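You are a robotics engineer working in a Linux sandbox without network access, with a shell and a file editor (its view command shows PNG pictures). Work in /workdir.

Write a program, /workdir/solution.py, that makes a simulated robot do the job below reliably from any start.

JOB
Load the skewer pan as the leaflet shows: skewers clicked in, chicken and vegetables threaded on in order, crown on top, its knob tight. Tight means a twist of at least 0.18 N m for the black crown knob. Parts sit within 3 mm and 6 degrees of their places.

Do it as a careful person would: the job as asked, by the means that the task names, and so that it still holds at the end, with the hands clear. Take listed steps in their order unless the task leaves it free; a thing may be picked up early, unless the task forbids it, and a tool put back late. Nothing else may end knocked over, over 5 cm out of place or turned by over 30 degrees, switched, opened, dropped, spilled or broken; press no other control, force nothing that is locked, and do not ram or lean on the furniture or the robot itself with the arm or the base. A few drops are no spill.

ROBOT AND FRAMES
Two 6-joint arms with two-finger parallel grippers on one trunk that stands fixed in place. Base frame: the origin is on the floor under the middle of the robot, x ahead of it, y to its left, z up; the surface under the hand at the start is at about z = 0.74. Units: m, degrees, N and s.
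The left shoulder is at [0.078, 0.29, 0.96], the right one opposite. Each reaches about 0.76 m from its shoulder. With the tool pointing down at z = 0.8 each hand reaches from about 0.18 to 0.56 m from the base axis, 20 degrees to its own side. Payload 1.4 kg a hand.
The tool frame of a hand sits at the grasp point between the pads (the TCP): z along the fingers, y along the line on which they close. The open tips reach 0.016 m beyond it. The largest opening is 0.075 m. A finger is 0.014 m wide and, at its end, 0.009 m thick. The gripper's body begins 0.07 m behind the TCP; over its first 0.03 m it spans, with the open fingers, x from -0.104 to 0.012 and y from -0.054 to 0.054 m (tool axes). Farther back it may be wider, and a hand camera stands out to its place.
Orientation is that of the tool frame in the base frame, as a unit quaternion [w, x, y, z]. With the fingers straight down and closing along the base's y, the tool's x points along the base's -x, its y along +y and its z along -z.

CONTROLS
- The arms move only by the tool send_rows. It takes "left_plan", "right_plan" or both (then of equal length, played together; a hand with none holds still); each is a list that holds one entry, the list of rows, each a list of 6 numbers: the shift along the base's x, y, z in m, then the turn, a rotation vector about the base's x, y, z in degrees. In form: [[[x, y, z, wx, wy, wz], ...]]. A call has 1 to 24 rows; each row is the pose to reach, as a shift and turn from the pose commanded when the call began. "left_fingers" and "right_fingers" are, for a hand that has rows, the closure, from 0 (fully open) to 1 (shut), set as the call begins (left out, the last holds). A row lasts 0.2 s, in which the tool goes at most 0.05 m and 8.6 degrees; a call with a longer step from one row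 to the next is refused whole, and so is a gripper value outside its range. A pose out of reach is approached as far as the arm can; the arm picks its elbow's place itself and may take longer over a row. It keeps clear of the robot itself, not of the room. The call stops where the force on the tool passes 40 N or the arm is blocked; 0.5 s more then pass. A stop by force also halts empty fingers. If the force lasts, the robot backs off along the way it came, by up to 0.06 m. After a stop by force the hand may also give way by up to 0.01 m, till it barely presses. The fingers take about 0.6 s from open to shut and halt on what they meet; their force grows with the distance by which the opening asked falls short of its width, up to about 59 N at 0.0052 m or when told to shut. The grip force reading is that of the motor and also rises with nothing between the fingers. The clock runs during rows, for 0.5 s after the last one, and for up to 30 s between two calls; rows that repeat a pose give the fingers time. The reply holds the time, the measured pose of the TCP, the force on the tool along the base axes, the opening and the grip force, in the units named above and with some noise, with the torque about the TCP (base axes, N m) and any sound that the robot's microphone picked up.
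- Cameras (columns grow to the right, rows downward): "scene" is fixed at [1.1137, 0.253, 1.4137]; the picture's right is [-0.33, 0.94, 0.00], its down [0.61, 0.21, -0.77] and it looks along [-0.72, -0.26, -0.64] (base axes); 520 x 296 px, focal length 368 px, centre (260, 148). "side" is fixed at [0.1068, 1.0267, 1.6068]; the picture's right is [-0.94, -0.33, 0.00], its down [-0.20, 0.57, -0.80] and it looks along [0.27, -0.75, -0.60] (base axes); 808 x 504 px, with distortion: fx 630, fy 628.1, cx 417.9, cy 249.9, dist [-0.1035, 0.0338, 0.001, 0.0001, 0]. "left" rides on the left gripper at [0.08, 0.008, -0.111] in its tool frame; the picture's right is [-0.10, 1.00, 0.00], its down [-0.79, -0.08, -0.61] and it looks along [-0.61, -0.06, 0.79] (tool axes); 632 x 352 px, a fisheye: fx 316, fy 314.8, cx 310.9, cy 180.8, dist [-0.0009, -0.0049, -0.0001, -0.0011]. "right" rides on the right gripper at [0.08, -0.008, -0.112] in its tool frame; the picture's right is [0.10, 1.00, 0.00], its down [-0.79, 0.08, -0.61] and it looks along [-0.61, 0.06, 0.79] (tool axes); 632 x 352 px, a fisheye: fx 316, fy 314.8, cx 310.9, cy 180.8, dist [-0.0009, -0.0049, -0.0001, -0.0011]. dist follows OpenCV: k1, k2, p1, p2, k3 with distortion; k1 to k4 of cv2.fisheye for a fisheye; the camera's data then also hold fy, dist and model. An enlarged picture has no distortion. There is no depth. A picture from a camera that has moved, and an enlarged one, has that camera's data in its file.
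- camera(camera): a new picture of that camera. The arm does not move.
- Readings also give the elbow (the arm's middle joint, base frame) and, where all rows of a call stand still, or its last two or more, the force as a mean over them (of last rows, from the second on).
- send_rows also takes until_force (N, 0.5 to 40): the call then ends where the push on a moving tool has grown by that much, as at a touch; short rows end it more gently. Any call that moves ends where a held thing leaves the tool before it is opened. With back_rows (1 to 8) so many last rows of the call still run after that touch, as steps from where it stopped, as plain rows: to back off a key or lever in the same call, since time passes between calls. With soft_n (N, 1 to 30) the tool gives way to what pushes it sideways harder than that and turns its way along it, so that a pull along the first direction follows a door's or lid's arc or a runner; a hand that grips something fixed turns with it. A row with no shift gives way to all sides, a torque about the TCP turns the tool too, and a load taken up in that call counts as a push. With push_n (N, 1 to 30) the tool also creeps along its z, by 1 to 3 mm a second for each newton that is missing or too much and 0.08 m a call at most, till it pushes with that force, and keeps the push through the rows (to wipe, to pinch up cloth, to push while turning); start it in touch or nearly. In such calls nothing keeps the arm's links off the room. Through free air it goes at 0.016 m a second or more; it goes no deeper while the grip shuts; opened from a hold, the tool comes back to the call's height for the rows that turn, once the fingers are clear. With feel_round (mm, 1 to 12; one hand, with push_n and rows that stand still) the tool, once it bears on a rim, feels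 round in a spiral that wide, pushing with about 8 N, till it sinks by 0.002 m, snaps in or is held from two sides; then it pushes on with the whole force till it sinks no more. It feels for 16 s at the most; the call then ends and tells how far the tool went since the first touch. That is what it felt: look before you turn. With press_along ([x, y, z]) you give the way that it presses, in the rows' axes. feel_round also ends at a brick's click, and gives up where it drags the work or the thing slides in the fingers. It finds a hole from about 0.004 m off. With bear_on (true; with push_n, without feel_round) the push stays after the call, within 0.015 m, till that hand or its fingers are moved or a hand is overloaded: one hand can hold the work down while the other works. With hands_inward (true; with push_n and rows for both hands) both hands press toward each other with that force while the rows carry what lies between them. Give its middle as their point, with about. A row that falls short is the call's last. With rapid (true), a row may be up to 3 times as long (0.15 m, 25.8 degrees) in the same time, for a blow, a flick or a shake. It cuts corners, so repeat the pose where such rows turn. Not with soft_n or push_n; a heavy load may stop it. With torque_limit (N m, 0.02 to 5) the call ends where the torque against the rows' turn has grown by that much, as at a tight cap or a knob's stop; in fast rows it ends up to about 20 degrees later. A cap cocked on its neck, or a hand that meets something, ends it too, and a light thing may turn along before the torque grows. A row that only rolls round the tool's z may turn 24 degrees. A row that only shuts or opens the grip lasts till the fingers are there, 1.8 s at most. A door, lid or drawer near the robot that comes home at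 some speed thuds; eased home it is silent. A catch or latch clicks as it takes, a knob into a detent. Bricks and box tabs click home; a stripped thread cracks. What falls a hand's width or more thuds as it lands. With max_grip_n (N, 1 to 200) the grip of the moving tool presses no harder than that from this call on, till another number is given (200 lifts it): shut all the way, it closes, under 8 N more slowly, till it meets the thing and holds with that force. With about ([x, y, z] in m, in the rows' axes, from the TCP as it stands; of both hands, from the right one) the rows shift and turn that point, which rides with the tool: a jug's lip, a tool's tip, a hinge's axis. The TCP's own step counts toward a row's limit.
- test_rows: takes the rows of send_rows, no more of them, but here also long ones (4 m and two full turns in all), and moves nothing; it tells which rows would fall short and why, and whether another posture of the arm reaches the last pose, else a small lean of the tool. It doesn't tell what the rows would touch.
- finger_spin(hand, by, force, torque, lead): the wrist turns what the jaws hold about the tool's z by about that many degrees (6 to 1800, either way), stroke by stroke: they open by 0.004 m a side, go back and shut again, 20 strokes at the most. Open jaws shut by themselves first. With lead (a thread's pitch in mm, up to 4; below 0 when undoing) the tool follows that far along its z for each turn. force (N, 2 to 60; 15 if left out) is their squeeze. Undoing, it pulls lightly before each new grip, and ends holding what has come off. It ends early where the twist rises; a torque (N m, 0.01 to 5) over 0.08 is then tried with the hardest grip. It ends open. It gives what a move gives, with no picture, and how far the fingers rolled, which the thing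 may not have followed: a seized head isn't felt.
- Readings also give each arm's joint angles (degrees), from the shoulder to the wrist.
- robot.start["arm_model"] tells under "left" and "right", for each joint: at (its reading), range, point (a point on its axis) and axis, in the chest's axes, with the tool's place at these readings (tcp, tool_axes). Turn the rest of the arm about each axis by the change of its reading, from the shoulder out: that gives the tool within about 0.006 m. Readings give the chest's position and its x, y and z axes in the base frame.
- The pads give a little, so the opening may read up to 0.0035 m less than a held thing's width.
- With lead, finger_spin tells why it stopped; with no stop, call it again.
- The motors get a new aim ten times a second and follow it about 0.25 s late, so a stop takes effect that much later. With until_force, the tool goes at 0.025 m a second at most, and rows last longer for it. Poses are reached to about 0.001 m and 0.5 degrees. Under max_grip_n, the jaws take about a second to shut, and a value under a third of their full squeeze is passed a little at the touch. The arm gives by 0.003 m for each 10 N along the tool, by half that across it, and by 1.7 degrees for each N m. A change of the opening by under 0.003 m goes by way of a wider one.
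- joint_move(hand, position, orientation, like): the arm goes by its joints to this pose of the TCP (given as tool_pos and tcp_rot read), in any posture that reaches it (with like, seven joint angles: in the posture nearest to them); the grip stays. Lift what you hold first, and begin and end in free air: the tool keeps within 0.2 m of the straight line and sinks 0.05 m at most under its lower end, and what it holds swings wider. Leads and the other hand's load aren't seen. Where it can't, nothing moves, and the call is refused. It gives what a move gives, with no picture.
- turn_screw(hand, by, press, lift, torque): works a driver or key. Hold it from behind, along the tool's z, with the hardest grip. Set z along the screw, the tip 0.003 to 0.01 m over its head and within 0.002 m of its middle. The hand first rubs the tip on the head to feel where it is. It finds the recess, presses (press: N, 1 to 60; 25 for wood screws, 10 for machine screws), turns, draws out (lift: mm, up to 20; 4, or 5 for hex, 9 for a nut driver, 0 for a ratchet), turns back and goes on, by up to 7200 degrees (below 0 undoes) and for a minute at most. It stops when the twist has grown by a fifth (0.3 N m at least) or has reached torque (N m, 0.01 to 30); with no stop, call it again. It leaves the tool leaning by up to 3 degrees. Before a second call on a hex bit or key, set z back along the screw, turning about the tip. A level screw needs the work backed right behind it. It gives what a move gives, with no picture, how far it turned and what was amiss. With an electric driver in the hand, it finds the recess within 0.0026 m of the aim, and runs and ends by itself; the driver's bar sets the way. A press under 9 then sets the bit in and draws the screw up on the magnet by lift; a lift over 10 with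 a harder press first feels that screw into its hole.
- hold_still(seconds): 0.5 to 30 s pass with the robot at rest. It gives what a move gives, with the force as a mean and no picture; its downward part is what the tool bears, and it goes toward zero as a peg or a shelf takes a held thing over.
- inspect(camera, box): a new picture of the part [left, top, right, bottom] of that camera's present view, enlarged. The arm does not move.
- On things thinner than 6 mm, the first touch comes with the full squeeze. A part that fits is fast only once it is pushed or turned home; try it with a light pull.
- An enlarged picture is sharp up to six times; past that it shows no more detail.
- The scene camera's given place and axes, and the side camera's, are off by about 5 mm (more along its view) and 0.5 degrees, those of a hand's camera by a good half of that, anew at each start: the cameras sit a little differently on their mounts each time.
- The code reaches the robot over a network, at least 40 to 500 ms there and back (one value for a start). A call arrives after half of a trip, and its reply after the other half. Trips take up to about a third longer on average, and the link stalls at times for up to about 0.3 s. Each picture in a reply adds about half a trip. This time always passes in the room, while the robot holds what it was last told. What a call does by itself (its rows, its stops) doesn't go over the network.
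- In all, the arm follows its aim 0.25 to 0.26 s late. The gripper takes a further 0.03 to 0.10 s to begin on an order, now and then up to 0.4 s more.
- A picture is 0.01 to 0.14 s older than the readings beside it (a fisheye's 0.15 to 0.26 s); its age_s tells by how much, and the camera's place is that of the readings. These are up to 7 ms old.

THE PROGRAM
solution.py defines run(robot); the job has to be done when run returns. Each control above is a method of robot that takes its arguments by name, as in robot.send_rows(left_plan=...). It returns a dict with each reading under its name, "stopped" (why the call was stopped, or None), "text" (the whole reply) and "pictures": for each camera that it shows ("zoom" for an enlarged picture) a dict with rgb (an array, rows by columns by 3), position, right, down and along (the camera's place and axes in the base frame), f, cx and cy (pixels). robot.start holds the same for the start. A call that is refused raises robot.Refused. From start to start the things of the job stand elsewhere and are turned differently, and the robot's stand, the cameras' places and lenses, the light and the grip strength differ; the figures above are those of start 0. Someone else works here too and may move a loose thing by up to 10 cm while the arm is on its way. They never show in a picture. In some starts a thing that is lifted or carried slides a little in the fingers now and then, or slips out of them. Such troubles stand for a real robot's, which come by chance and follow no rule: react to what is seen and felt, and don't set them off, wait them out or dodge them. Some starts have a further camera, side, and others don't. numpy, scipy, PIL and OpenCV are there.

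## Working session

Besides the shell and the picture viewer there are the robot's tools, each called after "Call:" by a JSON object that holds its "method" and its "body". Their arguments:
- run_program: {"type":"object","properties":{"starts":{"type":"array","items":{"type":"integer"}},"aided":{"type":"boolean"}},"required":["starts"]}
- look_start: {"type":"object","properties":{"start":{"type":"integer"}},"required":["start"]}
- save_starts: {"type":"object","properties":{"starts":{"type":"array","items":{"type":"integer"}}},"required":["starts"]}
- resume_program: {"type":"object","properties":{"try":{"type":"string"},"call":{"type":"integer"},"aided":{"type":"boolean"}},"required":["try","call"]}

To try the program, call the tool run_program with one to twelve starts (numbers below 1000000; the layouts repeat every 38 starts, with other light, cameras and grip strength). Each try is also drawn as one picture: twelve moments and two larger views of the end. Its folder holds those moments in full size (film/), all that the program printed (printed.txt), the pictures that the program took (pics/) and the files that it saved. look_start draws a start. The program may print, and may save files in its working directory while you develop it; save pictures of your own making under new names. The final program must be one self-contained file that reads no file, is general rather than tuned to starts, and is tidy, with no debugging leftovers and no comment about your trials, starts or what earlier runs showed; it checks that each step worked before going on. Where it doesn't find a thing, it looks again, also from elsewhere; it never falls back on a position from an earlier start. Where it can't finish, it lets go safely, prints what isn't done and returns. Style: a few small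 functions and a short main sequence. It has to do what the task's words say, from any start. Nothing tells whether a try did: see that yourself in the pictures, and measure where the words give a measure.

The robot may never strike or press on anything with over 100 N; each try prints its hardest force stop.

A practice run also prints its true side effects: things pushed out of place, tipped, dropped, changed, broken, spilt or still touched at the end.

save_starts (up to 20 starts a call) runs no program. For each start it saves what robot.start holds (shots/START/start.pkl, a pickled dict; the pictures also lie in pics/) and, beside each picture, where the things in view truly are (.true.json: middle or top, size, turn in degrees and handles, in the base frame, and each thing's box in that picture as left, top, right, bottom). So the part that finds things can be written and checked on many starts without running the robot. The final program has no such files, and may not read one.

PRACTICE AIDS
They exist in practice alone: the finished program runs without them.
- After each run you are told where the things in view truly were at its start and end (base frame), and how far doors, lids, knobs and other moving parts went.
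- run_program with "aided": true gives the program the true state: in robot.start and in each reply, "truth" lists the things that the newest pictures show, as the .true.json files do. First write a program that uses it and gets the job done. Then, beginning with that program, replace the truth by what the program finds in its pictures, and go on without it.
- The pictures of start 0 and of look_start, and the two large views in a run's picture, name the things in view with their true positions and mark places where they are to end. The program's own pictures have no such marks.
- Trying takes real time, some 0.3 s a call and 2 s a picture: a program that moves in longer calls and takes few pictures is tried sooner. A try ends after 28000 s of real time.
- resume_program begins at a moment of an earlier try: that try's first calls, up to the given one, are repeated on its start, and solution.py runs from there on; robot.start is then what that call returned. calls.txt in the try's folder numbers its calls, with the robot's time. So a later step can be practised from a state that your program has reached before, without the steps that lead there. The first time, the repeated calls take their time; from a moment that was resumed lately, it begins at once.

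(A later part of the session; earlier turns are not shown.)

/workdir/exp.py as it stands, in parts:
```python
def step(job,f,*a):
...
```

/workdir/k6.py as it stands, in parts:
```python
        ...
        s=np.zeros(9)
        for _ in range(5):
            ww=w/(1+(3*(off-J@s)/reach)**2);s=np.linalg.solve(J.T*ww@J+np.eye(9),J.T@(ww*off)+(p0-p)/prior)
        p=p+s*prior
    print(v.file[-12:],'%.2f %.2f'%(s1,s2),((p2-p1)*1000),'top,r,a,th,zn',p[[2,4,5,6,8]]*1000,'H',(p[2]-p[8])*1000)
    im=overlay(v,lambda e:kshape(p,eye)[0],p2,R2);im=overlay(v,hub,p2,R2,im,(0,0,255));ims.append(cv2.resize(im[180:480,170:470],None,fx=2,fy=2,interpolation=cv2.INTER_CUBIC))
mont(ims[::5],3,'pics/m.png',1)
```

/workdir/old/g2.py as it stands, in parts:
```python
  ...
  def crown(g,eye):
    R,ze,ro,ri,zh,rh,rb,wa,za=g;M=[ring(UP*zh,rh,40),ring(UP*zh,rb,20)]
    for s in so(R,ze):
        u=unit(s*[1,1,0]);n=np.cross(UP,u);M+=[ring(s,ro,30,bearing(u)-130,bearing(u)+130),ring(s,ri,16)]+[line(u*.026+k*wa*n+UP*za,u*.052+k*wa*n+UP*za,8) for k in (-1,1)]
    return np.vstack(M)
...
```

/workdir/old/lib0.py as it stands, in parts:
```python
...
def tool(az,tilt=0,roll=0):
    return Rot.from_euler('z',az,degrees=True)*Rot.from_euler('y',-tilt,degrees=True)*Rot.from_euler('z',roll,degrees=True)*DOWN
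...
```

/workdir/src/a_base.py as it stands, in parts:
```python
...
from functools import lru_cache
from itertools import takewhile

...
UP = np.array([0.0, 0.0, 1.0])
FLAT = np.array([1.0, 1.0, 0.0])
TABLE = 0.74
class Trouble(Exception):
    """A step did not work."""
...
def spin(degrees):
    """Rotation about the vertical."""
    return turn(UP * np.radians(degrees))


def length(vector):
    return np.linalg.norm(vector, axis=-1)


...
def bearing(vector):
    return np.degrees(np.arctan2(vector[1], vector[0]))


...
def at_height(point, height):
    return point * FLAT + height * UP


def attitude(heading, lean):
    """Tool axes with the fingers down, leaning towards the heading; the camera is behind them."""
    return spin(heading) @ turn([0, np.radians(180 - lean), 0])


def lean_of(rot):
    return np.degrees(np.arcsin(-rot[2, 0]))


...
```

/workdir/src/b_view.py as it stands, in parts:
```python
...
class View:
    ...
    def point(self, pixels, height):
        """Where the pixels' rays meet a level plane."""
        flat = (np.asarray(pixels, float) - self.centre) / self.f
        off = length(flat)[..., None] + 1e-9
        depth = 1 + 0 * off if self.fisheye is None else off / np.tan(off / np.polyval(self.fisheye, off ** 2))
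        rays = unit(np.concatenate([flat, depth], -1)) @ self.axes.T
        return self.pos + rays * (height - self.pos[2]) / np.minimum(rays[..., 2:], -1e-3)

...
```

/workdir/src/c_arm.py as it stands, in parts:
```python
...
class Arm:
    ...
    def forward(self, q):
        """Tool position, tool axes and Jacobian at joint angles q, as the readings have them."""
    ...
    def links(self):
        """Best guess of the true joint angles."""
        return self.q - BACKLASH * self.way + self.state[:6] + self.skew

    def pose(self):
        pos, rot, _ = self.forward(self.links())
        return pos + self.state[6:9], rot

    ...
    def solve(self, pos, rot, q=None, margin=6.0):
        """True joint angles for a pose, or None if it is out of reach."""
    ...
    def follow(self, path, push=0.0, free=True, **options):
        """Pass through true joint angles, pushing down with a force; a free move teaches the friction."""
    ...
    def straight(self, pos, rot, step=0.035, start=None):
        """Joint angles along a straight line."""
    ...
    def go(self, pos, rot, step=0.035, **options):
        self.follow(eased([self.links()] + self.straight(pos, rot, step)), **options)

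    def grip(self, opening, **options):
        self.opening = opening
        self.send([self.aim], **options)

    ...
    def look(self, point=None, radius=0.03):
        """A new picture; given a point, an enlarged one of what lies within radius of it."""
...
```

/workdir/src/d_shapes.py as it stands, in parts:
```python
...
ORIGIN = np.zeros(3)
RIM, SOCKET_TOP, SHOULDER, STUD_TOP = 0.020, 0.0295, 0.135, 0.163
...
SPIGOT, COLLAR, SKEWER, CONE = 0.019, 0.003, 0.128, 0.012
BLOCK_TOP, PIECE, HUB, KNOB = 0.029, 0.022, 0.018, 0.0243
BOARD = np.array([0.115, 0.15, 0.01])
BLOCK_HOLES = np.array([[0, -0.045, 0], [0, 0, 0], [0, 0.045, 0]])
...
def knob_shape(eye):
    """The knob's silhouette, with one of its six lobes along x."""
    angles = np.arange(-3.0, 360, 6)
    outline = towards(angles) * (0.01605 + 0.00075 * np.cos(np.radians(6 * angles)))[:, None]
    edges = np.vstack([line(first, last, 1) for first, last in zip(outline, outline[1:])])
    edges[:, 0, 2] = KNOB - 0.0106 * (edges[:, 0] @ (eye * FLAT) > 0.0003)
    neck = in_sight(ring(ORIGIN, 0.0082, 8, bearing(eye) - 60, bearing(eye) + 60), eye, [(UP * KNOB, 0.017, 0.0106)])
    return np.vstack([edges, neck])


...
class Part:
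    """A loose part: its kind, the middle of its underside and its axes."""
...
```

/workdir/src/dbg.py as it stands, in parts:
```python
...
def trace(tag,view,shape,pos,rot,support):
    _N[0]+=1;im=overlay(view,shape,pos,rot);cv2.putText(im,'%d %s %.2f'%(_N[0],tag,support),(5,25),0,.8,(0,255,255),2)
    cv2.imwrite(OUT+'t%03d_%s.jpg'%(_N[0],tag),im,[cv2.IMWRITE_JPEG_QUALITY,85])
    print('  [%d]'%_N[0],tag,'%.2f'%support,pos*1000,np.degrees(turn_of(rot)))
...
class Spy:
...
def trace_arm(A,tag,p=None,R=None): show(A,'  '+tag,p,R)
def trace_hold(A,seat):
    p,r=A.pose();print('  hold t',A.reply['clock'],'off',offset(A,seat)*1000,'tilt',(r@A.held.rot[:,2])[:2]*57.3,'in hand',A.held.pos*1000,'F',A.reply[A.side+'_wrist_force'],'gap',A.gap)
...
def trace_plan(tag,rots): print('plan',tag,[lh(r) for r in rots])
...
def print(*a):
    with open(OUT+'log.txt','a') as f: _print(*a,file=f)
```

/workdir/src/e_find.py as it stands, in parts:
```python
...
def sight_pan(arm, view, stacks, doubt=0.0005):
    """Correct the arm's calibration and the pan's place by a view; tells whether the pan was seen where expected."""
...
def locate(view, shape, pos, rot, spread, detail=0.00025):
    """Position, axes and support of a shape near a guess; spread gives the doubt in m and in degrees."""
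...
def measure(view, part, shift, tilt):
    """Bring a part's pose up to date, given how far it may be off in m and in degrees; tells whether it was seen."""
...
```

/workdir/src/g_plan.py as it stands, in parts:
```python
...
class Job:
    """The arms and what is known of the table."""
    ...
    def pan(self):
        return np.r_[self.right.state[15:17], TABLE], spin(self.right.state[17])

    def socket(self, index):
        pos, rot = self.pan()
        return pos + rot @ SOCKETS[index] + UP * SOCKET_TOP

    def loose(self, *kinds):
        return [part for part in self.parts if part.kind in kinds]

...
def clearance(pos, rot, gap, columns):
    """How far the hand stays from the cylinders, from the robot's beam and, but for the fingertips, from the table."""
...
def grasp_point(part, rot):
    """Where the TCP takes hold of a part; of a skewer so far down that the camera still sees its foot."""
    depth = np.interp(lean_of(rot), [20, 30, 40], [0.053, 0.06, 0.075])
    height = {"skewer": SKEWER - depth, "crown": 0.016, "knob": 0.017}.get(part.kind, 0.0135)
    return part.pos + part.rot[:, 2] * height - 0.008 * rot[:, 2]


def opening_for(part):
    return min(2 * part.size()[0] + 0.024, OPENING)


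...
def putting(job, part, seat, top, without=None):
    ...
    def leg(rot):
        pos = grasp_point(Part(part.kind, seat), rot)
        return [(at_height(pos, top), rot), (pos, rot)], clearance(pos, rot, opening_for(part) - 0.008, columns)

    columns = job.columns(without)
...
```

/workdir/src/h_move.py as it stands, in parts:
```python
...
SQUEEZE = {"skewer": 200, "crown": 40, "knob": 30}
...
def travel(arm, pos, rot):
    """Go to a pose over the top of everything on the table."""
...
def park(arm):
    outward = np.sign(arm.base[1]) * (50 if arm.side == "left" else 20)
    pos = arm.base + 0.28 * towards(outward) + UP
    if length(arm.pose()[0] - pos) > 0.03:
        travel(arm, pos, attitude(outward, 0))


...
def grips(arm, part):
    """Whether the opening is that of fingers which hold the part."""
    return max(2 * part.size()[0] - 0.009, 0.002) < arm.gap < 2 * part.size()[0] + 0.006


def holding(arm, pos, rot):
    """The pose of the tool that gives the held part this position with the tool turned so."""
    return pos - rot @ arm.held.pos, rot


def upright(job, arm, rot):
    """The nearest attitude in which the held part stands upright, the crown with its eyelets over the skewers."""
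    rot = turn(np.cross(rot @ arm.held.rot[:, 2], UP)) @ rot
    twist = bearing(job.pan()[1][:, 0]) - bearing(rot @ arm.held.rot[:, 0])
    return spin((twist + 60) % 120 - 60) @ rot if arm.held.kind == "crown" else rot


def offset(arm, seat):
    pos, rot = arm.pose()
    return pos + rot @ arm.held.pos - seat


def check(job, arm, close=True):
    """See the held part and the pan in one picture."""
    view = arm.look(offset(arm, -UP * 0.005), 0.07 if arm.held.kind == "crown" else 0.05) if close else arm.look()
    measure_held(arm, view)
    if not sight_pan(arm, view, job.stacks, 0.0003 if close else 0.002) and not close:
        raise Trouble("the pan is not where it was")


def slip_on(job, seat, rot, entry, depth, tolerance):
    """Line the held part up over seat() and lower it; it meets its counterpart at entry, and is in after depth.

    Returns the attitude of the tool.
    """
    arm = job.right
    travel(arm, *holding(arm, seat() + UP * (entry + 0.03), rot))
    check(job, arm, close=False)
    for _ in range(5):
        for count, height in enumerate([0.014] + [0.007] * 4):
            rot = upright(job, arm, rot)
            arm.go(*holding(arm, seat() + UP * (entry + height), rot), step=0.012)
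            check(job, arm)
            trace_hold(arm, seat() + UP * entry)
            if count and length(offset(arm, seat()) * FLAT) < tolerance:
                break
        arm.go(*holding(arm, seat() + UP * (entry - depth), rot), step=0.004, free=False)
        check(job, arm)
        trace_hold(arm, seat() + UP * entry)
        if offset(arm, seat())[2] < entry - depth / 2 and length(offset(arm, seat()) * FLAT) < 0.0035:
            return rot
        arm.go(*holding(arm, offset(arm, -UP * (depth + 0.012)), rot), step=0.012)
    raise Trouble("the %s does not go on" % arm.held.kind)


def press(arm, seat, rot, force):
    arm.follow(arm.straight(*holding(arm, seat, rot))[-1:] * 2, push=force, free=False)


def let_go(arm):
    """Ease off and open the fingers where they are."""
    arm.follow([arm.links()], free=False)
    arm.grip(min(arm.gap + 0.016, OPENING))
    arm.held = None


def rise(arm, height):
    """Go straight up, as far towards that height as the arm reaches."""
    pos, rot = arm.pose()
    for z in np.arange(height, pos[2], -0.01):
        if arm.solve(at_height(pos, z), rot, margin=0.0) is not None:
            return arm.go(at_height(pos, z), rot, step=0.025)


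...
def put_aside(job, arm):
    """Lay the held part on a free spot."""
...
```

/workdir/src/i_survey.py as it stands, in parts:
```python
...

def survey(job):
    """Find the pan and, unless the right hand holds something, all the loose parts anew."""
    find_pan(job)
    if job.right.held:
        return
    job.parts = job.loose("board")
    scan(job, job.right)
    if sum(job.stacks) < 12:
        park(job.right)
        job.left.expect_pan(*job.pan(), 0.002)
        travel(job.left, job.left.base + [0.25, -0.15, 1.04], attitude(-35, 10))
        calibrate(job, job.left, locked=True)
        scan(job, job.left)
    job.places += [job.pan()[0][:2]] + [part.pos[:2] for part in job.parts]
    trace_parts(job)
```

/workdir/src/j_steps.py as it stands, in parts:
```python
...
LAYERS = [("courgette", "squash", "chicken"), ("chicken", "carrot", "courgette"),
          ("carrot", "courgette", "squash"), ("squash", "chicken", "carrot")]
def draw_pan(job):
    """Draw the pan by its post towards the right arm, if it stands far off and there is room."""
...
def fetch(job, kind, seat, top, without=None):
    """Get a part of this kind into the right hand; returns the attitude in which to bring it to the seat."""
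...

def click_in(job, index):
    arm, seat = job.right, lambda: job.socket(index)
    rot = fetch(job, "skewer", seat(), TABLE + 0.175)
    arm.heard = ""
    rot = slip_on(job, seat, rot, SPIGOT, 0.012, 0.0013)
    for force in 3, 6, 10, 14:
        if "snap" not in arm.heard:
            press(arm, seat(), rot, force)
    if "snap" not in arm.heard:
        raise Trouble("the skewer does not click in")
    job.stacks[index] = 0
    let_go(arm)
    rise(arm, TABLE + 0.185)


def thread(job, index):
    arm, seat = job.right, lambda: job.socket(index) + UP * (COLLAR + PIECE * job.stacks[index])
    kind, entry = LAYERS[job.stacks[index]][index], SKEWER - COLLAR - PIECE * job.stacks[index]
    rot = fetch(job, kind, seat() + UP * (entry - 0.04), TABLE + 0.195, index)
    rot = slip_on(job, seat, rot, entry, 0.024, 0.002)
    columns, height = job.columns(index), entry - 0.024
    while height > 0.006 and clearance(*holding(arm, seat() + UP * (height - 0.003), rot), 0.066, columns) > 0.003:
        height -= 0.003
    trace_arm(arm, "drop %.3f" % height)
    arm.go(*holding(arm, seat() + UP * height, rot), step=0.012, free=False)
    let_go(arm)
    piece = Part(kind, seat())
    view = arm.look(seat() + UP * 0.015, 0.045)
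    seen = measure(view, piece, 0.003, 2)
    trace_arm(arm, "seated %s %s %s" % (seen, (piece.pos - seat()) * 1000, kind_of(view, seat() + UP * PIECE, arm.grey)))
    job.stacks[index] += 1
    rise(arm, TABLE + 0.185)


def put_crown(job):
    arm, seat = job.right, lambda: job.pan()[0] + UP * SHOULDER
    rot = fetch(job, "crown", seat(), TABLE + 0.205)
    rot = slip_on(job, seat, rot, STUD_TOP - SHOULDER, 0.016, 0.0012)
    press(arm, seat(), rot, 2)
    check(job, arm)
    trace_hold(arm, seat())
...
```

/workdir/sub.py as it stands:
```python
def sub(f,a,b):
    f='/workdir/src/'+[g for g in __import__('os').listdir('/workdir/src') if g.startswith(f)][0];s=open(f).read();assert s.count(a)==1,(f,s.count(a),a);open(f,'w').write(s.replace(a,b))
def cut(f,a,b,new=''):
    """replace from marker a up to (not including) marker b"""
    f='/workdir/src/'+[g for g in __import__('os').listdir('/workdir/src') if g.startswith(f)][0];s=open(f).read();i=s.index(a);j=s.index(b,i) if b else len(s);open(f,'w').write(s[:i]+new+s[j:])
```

```bash
cd /workdir && python - <<'E'
from sub import *
sub('d_','0.018, 0.0243','0.018, 0.024')
sub('d_','(0.01605 + 0.00075','(0.01595 + 0.00075')
sub('g_','"knob": 0.017}','"knob": 0.0185}')
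sub('g_','''        return [(at_height(pos, top), rot), (pos, rot)], clearance(pos, rot, opening_for(part) - 0.008, columns)
''','''        turned = [swung(seat, pos + UP * 0.02, rot, angle) for angle in (-30, 30) if part.kind == "knob"]
        return [(at_height(pos, top), rot), (pos, rot)] + turned, clearance(pos, rot, opening_for(part) - 0.008, columns)
''')
sub('a_','''def lean_of(rot):''','''def swung(axis, pos, rot, degrees):
    """A pose turned about the vertical through a point."""
    return axis + spin(degrees) @ (pos - axis), spin(degrees) @ rot


def lean_of(rot):''')
sub('h_','''    for _ in range(5):
        for count, height in enumerate([0.014] + [0.007] * 4):
            rot = upright(job, arm, rot)
            arm.go(*holding(arm, seat() + UP * (entry + height), rot), step=0.012)
            check(job, arm)
            trace_hold(arm, seat() + UP * entry)
            if count and length(offset(arm, seat()) * FLAT) < tolerance:
                break
        arm.go(*holding(arm, seat() + UP * (entry - depth), rot), step=0.004, free=False)
        check(job, arm)
        trace_hold(arm, seat() + UP * entry)
        if offset(arm, seat())[2] < entry - depth / 2 and length(offset(arm, seat()) * FLAT) < 0.0035:
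            return rot
''','''    for aside in np.outer([0, 0.001, -0.001, 0, 0.002, -0.002], rot[:, 0] * FLAT):
        for count, height in enumerate([0.014] + [0.007] * 4):
            rot = upright(job, arm, rot)
            arm.go(*holding(arm, seat() + aside + UP * (entry + height), rot), step=0.012)
            check(job, arm)
            trace_hold(arm, seat() + UP * entry)
            if count and length(offset(arm, seat() + aside) * FLAT) < tolerance:
                break
        arm.go(*holding(arm, seat() + aside + UP * (entry - depth), rot), step=0.004, free=False)
        check(job, arm)
        trace_hold(arm, seat() + UP * entry)
        if offset(arm, seat())[2] < entry - depth / 2 and length(offset(arm, seat()) * FLAT) < 0.0035 and home(rot):
            return rot
''')
sub('h_','''def slip_on(job, seat, rot, entry, depth, tolerance):
    """Line the held part up over seat() and lower it; it meets its counterpart at entry, and is in after depth.

    Returns the attitude of the tool.
    """''','''def slip_on(job, seat, rot, entry, depth, tolerance, home=lambda rot: True):
    """Line the held part up over seat() and lower it; it meets its counterpart at entry, and is in after depth.

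    home(rot) then makes it fast and tells whether that worked. Returns the attitude of the tool.
    """''')
cut('j_','def click_in',None,'''def click_in(job, index):
    def click(rot):
        arm.heard = ""
        for force in 3, 6, 10, 14:
            if "snap" not in arm.heard:
                press(arm, seat(), rot, force)
        return "snap" in arm.heard or snapped

    arm, seat = job.right, lambda: job.socket(index)
    rot = fetch(job, "skewer", seat(), TABLE + 0.175)
    arm.heard = ""
    slip_on(job, seat, rot, SPIGOT, 0.012, 0.0013, click)
    job.stacks[index] = 0
    let_go(arm)
    rise(arm, TABLE + 0.185)


def thread(job, index):
    arm, seat = job.right, lambda: job.next_seat(index)
    kind, entry = LAYERS[job.stacks[index]][index], SKEWER - COLLAR - PIECE * job.stacks[index]
    rot = fetch(job, kind, seat() + UP * (entry - 0.04), TABLE + 0.195, index)
    rot = slip_on(job, seat, rot, entry, 0.024, 0.002)
    columns, height = job.columns(index), entry - 0.024
    while height > 0.006 and clearance(*holding(arm, seat() + UP * (height - 0.003), rot), 0.066, columns) > 0.003:
        height -= 0.003
    trace_arm(arm, "drop %.3f" % height)
    arm.go(*holding(arm, seat() + UP * height, rot), step=0.012, free=False)
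    let_go(arm)
    if not count_piece(job, index):
        raise Trouble("the %s is not seen in its place" % kind)
    rise(arm, TABLE + 0.185)


def put_crown(job):
    def settle(rot):
        press(arm, seat(), rot, 2)
        check(job, arm)
        trace_hold(arm, seat())
        return offset(arm, seat())[2] < 0.003

    arm, seat = job.right, lambda: job.pan()[0] + UP * SHOULDER
    rot = fetch(job, "crown", seat(), TABLE + 0.205)
    slip_on(job, seat, rot, STUD_TOP - SHOULDER, 0.016, 0.0012, settle)
    job.mounted.append("crown")
    let_go(arm)
    rise(arm, TABLE + 0.2)


def arc(arm, axis, pos, rot, first, last):
    """Joint angles that swing a pose about the vertical through a point; None if they are out of reach."""
    path = [arm.middle]
    for angle in np.linspace(first, last, int(abs(last - first) / 7) + 2):
        path.append(arm.solve(*swung(axis, pos, rot, angle), path[-1], margin=2.0))
        if path[-1] is None:
            return None
    return path[1:]


def start_knob(job):
    """Set the knob on the stud and turn it until its thread holds against a light pull."""
    def catch(rot):
        press(arm, seat() + UP * THREAD, rot, 2)
        trace_hold(arm, seat())
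        pos = holding(arm, seat() + UP * THREAD, rot)[0]
        path = next(filter(None, (arc(arm, seat(), pos, rot, 0, -angle) for angle in (60, 45, 30))), [arm.links()])
        arm.follow(path, push=2.0, free=False)
        low = arm.pose()[0][2]
        trace_hold(arm, seat())
        arm.follow(arm.straight(arm.pose()[0] + UP * 0.009, arm.pose()[1], 0.004), free=False)
        trace_hold(arm, seat())
        return arm.pose()[0][2] < low + 0.004

    arm, seat = job.right, lambda: job.pan()[0] + UP * (SHOULDER + HUB)
    rot = fetch(job, "knob", seat(), TABLE + 0.21)
    slip_on(job, seat, spin(30) @ rot, STUD_TOP - SHOULDER - HUB, 0.005, 0.001, catch)
    job.mounted.append("knob")
    let_go(arm)
    rise(arm, TABLE + 0.21)


def knob_height(job, view):
    """How far the knob on the stud is above the crown."""
    seat = job.pan()[0] + UP * (SHOULDER + HUB)
    fits = [locate(view, knob_shape, seat + UP * 0.003, spin(angle), [0.0002, 0.0002, 0.004, 0.1, 0.1, 8])
            for angle in (0, 20, 40)]
    pos, rot, support = max(fits, key=lambda found: found[2])
    trace("knob", view, knob_shape, pos, rot, support)
    if support < 0.4:
        raise Trouble("the knob is not seen on the stud")
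    return pos[2] - seat[2]


def tighten(job):
    """Turn the knob down, stroke by stroke, until it sits on the crown and twice stops the hand."""
    def stroke(first, last, height):
        seat = job.pan()[0] + UP * (SHOULDER + HUB + height)
        return arc(arm, seat, grasp_point(Part("knob", seat), rot), rot, first, last)

    arm = job.right
    heading = bearing(job.pan()[0] - arm.base)
    for half, lean in product((90, 60, 30), range(0, 55, 5)):
        rot = attitude(heading, lean)
        if stroke(half, -half, 0.025) and stroke(half, -half, 0):
            break
    else:
        raise Trouble("the knob is out of reach")
    trace_plan("tighten %d" % half, [rot])
    arm.opening, height, stops = 0.05, THREAD, 0
    travel(arm, *pose_at(arm, stroke(half, half, 0.025)[0]))
    if not sight_pan(arm, arm.look(), job.stacks, 0.002):
        raise Trouble("the pan is not where it was")
    for _ in range(1500 // half):
        arm.follow(stroke(bearing(arm.pose()[1][:, 0] @ spin(heading + 180)), half, height))
        if _ % 3 == 0 or stops:
            view = arm.look(job.pan()[0] + UP * 0.16, 0.07)
            sight_pan(arm, view, job.stacks, 0.001)
            height = max(knob_height(job, view), 0)
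            trace_arm(arm, "knob height %.1f stops %d" % (height * 1000, stops))
        if stops >= 2 and height < 0.002:
            job.mounted.append("tight")
            return rise(arm, TABLE + 0.22)
        arm.grip(0, max_grip_n=SQUEEZE["knob"])
        if not grips(arm, Part("knob", ORIGIN)):
            raise Trouble("the fingers have missed the knob")
        try:
            arm.follow(stroke(half, -half, height), free=False, torque_limit=0.3)
            stops = 0
        except Trouble as trouble:
            if "torque" not in str(trouble):
                raise
            stops += 1
        trace_arm(arm, "stroke %s %s" % (arm.reply["right_torque"], bearing(arm.pose()[1][:, 0] @ spin(heading + 180))))
        let_go(arm)
    raise Trouble("the knob does not get tight")


# ---------------------------------------------------------------- main sequence

def steps_left(job):
    """The steps that are still to do, in the leaflet's order: a name, a function and its further arguments."""
    steps = [("skewer %d" % (index + 1), click_in, index) for index in range(3) if job.stacks[index] < 0]
    steps += [("%s on skewer %d" % (kind, index + 1), thread, index) for layer, kinds in enumerate(LAYERS)
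              for index, kind in enumerate(kinds) if job.stacks[index] <= layer]
    return steps + [step for step in (("crown", put_crown), ("knob", start_knob), ("tight", tighten))
                    if step[0] not in job.mounted]


def withdraw(job):
    """Take the hands up, open unless they carry something."""
    for arm in job.left, job.right:
        if not (arm.held and grips(arm, arm.held)) and arm.opening == 0:
            let_go(arm)
        rise(arm, TABLE + 0.22)


def take_stock(job):
    withdraw(job)
    survey(job)
    if job.left.held:
        put_aside(job, job.left)
    draw_pan(job)


def clear_hands(job):
    for action in withdraw, lambda job: [put_aside(job, arm) for arm in (job.left, job.right) if arm.held], lambda job: [park(arm) for arm in (job.left, job.right)]:
        try:
            action(job)
        except (Trouble, job.right.robot.Refused) as trouble:
            print("While clearing the hands:", trouble)


def run(robot):
    robot = Spy(robot)
    job, setbacks = Job(robot), 0
    while steps_left(job) and setbacks < 5:
        try:
            take_stock(job)
            for name, step, *arguments in steps_left(job):
                print("STEP", name, job.right.reply["clock"])
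                step(job, *arguments)
                setbacks = 0
        except (Trouble, robot.Refused) as trouble:
            print("TROUBLE Looking again, as", trouble)
            setbacks += 1
    clear_hands(job)
    print("Not done: " + ", ".join(step[0] for step in steps_left(job)) if steps_left(job) else "The pan is loaded.")
''')
sub('j_','''        arm.heard = ""
        for force in 3, 6, 10, 14:''','''        for force in 3, 6, 10, 14:''')
sub('j_','return "snap" in arm.heard or snapped','return "snap" in arm.heard')
sub('j_','travel(arm, *pose_at(arm, stroke(half, half, 0.025)[0]))','travel(arm, *arm.pose(stroke(half, half, 0.025)[0]))')
sub('c_','''    def pose(self):
        pos, rot, _ = self.forward(self.links())''','''    def pose(self, q=None):
        pos, rot, _ = self.forward(self.links() if q is None else q)''')
sub('a_','import takewhile','import product, takewhile')
sub('d_','BOARD = np.array','THREAD = 0.006\nBOARD = np.array')
sub('g_','''    def loose(self, *kinds):''','''    def next_seat(self, index):
        return self.socket(index) + UP * (COLLAR + PIECE * self.stacks[index])

    def loose(self, *kinds):''')
sub('i_','''def survey(job):''','''def count_piece(job, index):
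    """Look whether the next piece is on a skewer, and count it if so."""
    piece, seat = Part(LAYERS[job.stacks[index]][index], job.next_seat(index)), job.next_seat(index)
    view = job.right.look(seat + UP * 0.015, 0.045)
    seen = measure(view, piece, 0.002, 2) and piece.support > 0.45 and length(piece.pos - seat) < 0.005
    trace_arm(job.right, "seated %s %.2f %s" % (seen, piece.support, (piece.pos - seat) * 1000))
    job.stacks[index] += int(seen)
    return seen


def survey(job):''')
sub('i_','''    job.parts = job.loose("board")
''','''    if 0 <= min(job.stacks) < len(LAYERS):
        count_piece(job, np.argmin(job.stacks))
    job.parts = job.loose("board")
''')
E
grep -h "seated" runs/026_start0/log.txt | cut -c1-80; grep -h -B3 "seated" runs/026_start0/log.txt | grep "\[.*\] \(face\|carrot\|squash\|chicken\|courgette\)" | cut -c1-40
```

```text
  seated True [0.4 1.0 0.6] courgette t 536.3 p [ 521.0 -181.7  853.2] F [-0.3, 
  seated True [0.8 1.4 1.4] squash t 581.0 p [ 612.0 -139.9  848.2] F [-0.4, 0.8
  seated True [ 1.2 -2.0  0.0] chicken t 887.7 p [534.7 -81.6 854.1] F [-12.3, -
  seated True [0.4 0.4 1.6] chicken t 979.1 p [ 517.6 -185.1  859.9] F [-10.0, -
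  seated True [-1.6 -0.1  0.9] carrot t 1028.0 p [ 614.4 -140.0  852.1] F [-11.9
  seated True [0.7 0.5 0.2] courgette t 1115.5 p [527.4 -77.4 849.5] F [1.2, -0.
  seated True [ 1.0 -0.3  1.4] chicken t 1160.9 p [ 518.7 -183.2  839.5] F [-8.2
  seated True [ 0.6 -0.2  0.1] courgette t 1249.3 p [ 610.2 -139.8  846.9] F [0.
  seated True [-0.3  0.4  1.2] squash t 1296.9 p [532.7 -75.0 846.9] F [1.4, 0.4
  seated True [0.8 0.4 1.2] squash t 1514.7 p [ 516.6 -183.8  862.3] F [0.7, 0.3
  [213] courgette 0.79 [ 521.9 -181.6  7
  [214] face 0.71 [ 521.9 -181.5  773.1]
  seated True [0.4 1.0 0.6] courgette t 
  [231] squash 0.80 [ 622.2 -140.4  773.
  [232] face 0.66 [ 622.2 -139.9  773.9]
  seated True [0.8 1.4 1.4] squash t 581
  [363] chicken 0.56 [536.0 -78.0 772.3]
  [364] face 0.65 [536.3 -77.9 772.5] [ 
  seated True [ 1.2 -2.0  0.0] chicken t
  [393] chicken 0.56 [ 521.2 -182.5  796
  [394] face 0.61 [ 521.5 -182.5  796.1]
  seated True [0.4 0.4 1.6] chicken t 97
  [417] carrot 0.59 [ 619.4 -142.6  794.
  [418] face 0.66 [ 619.9 -141.7  795.4]
  seated True [-1.6 -0.1  0.9] carrot t 
  [439] courgette 0.88 [535.6 -75.4 794.
  [440] face 0.73 [535.5 -75.5 794.7] [-
  seated True [0.7 0.5 0.2] courgette t 
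  [461] carrot 0.93 [ 523.2 -182.9  817.
  [462] face 0.72 [ 523.2 -182.9  817.9]
  seated True [ 1.0 -0.3  1.4] chicken t
  [486] courgette 0.71 [ 622.2 -141.6  8
  [487] face 0.60 [ 622.0 -141.6  816.6]
  seated True [ 0.6 -0.2  0.1] courgette
  [509] squash 0.85 [534.4 -74.2 817.4] 
  [510] face 0.73 [534.4 -74.5 817.7] [0
  seated True [-0.3  0.4  1.2] squash t 
  [608] squash 0.90 [ 522.9 -182.1  839.
  [609] face 0.70 [ 522.7 -182.2  839.7]
  seated True [0.8 0.4 1.2] squash t 151
```

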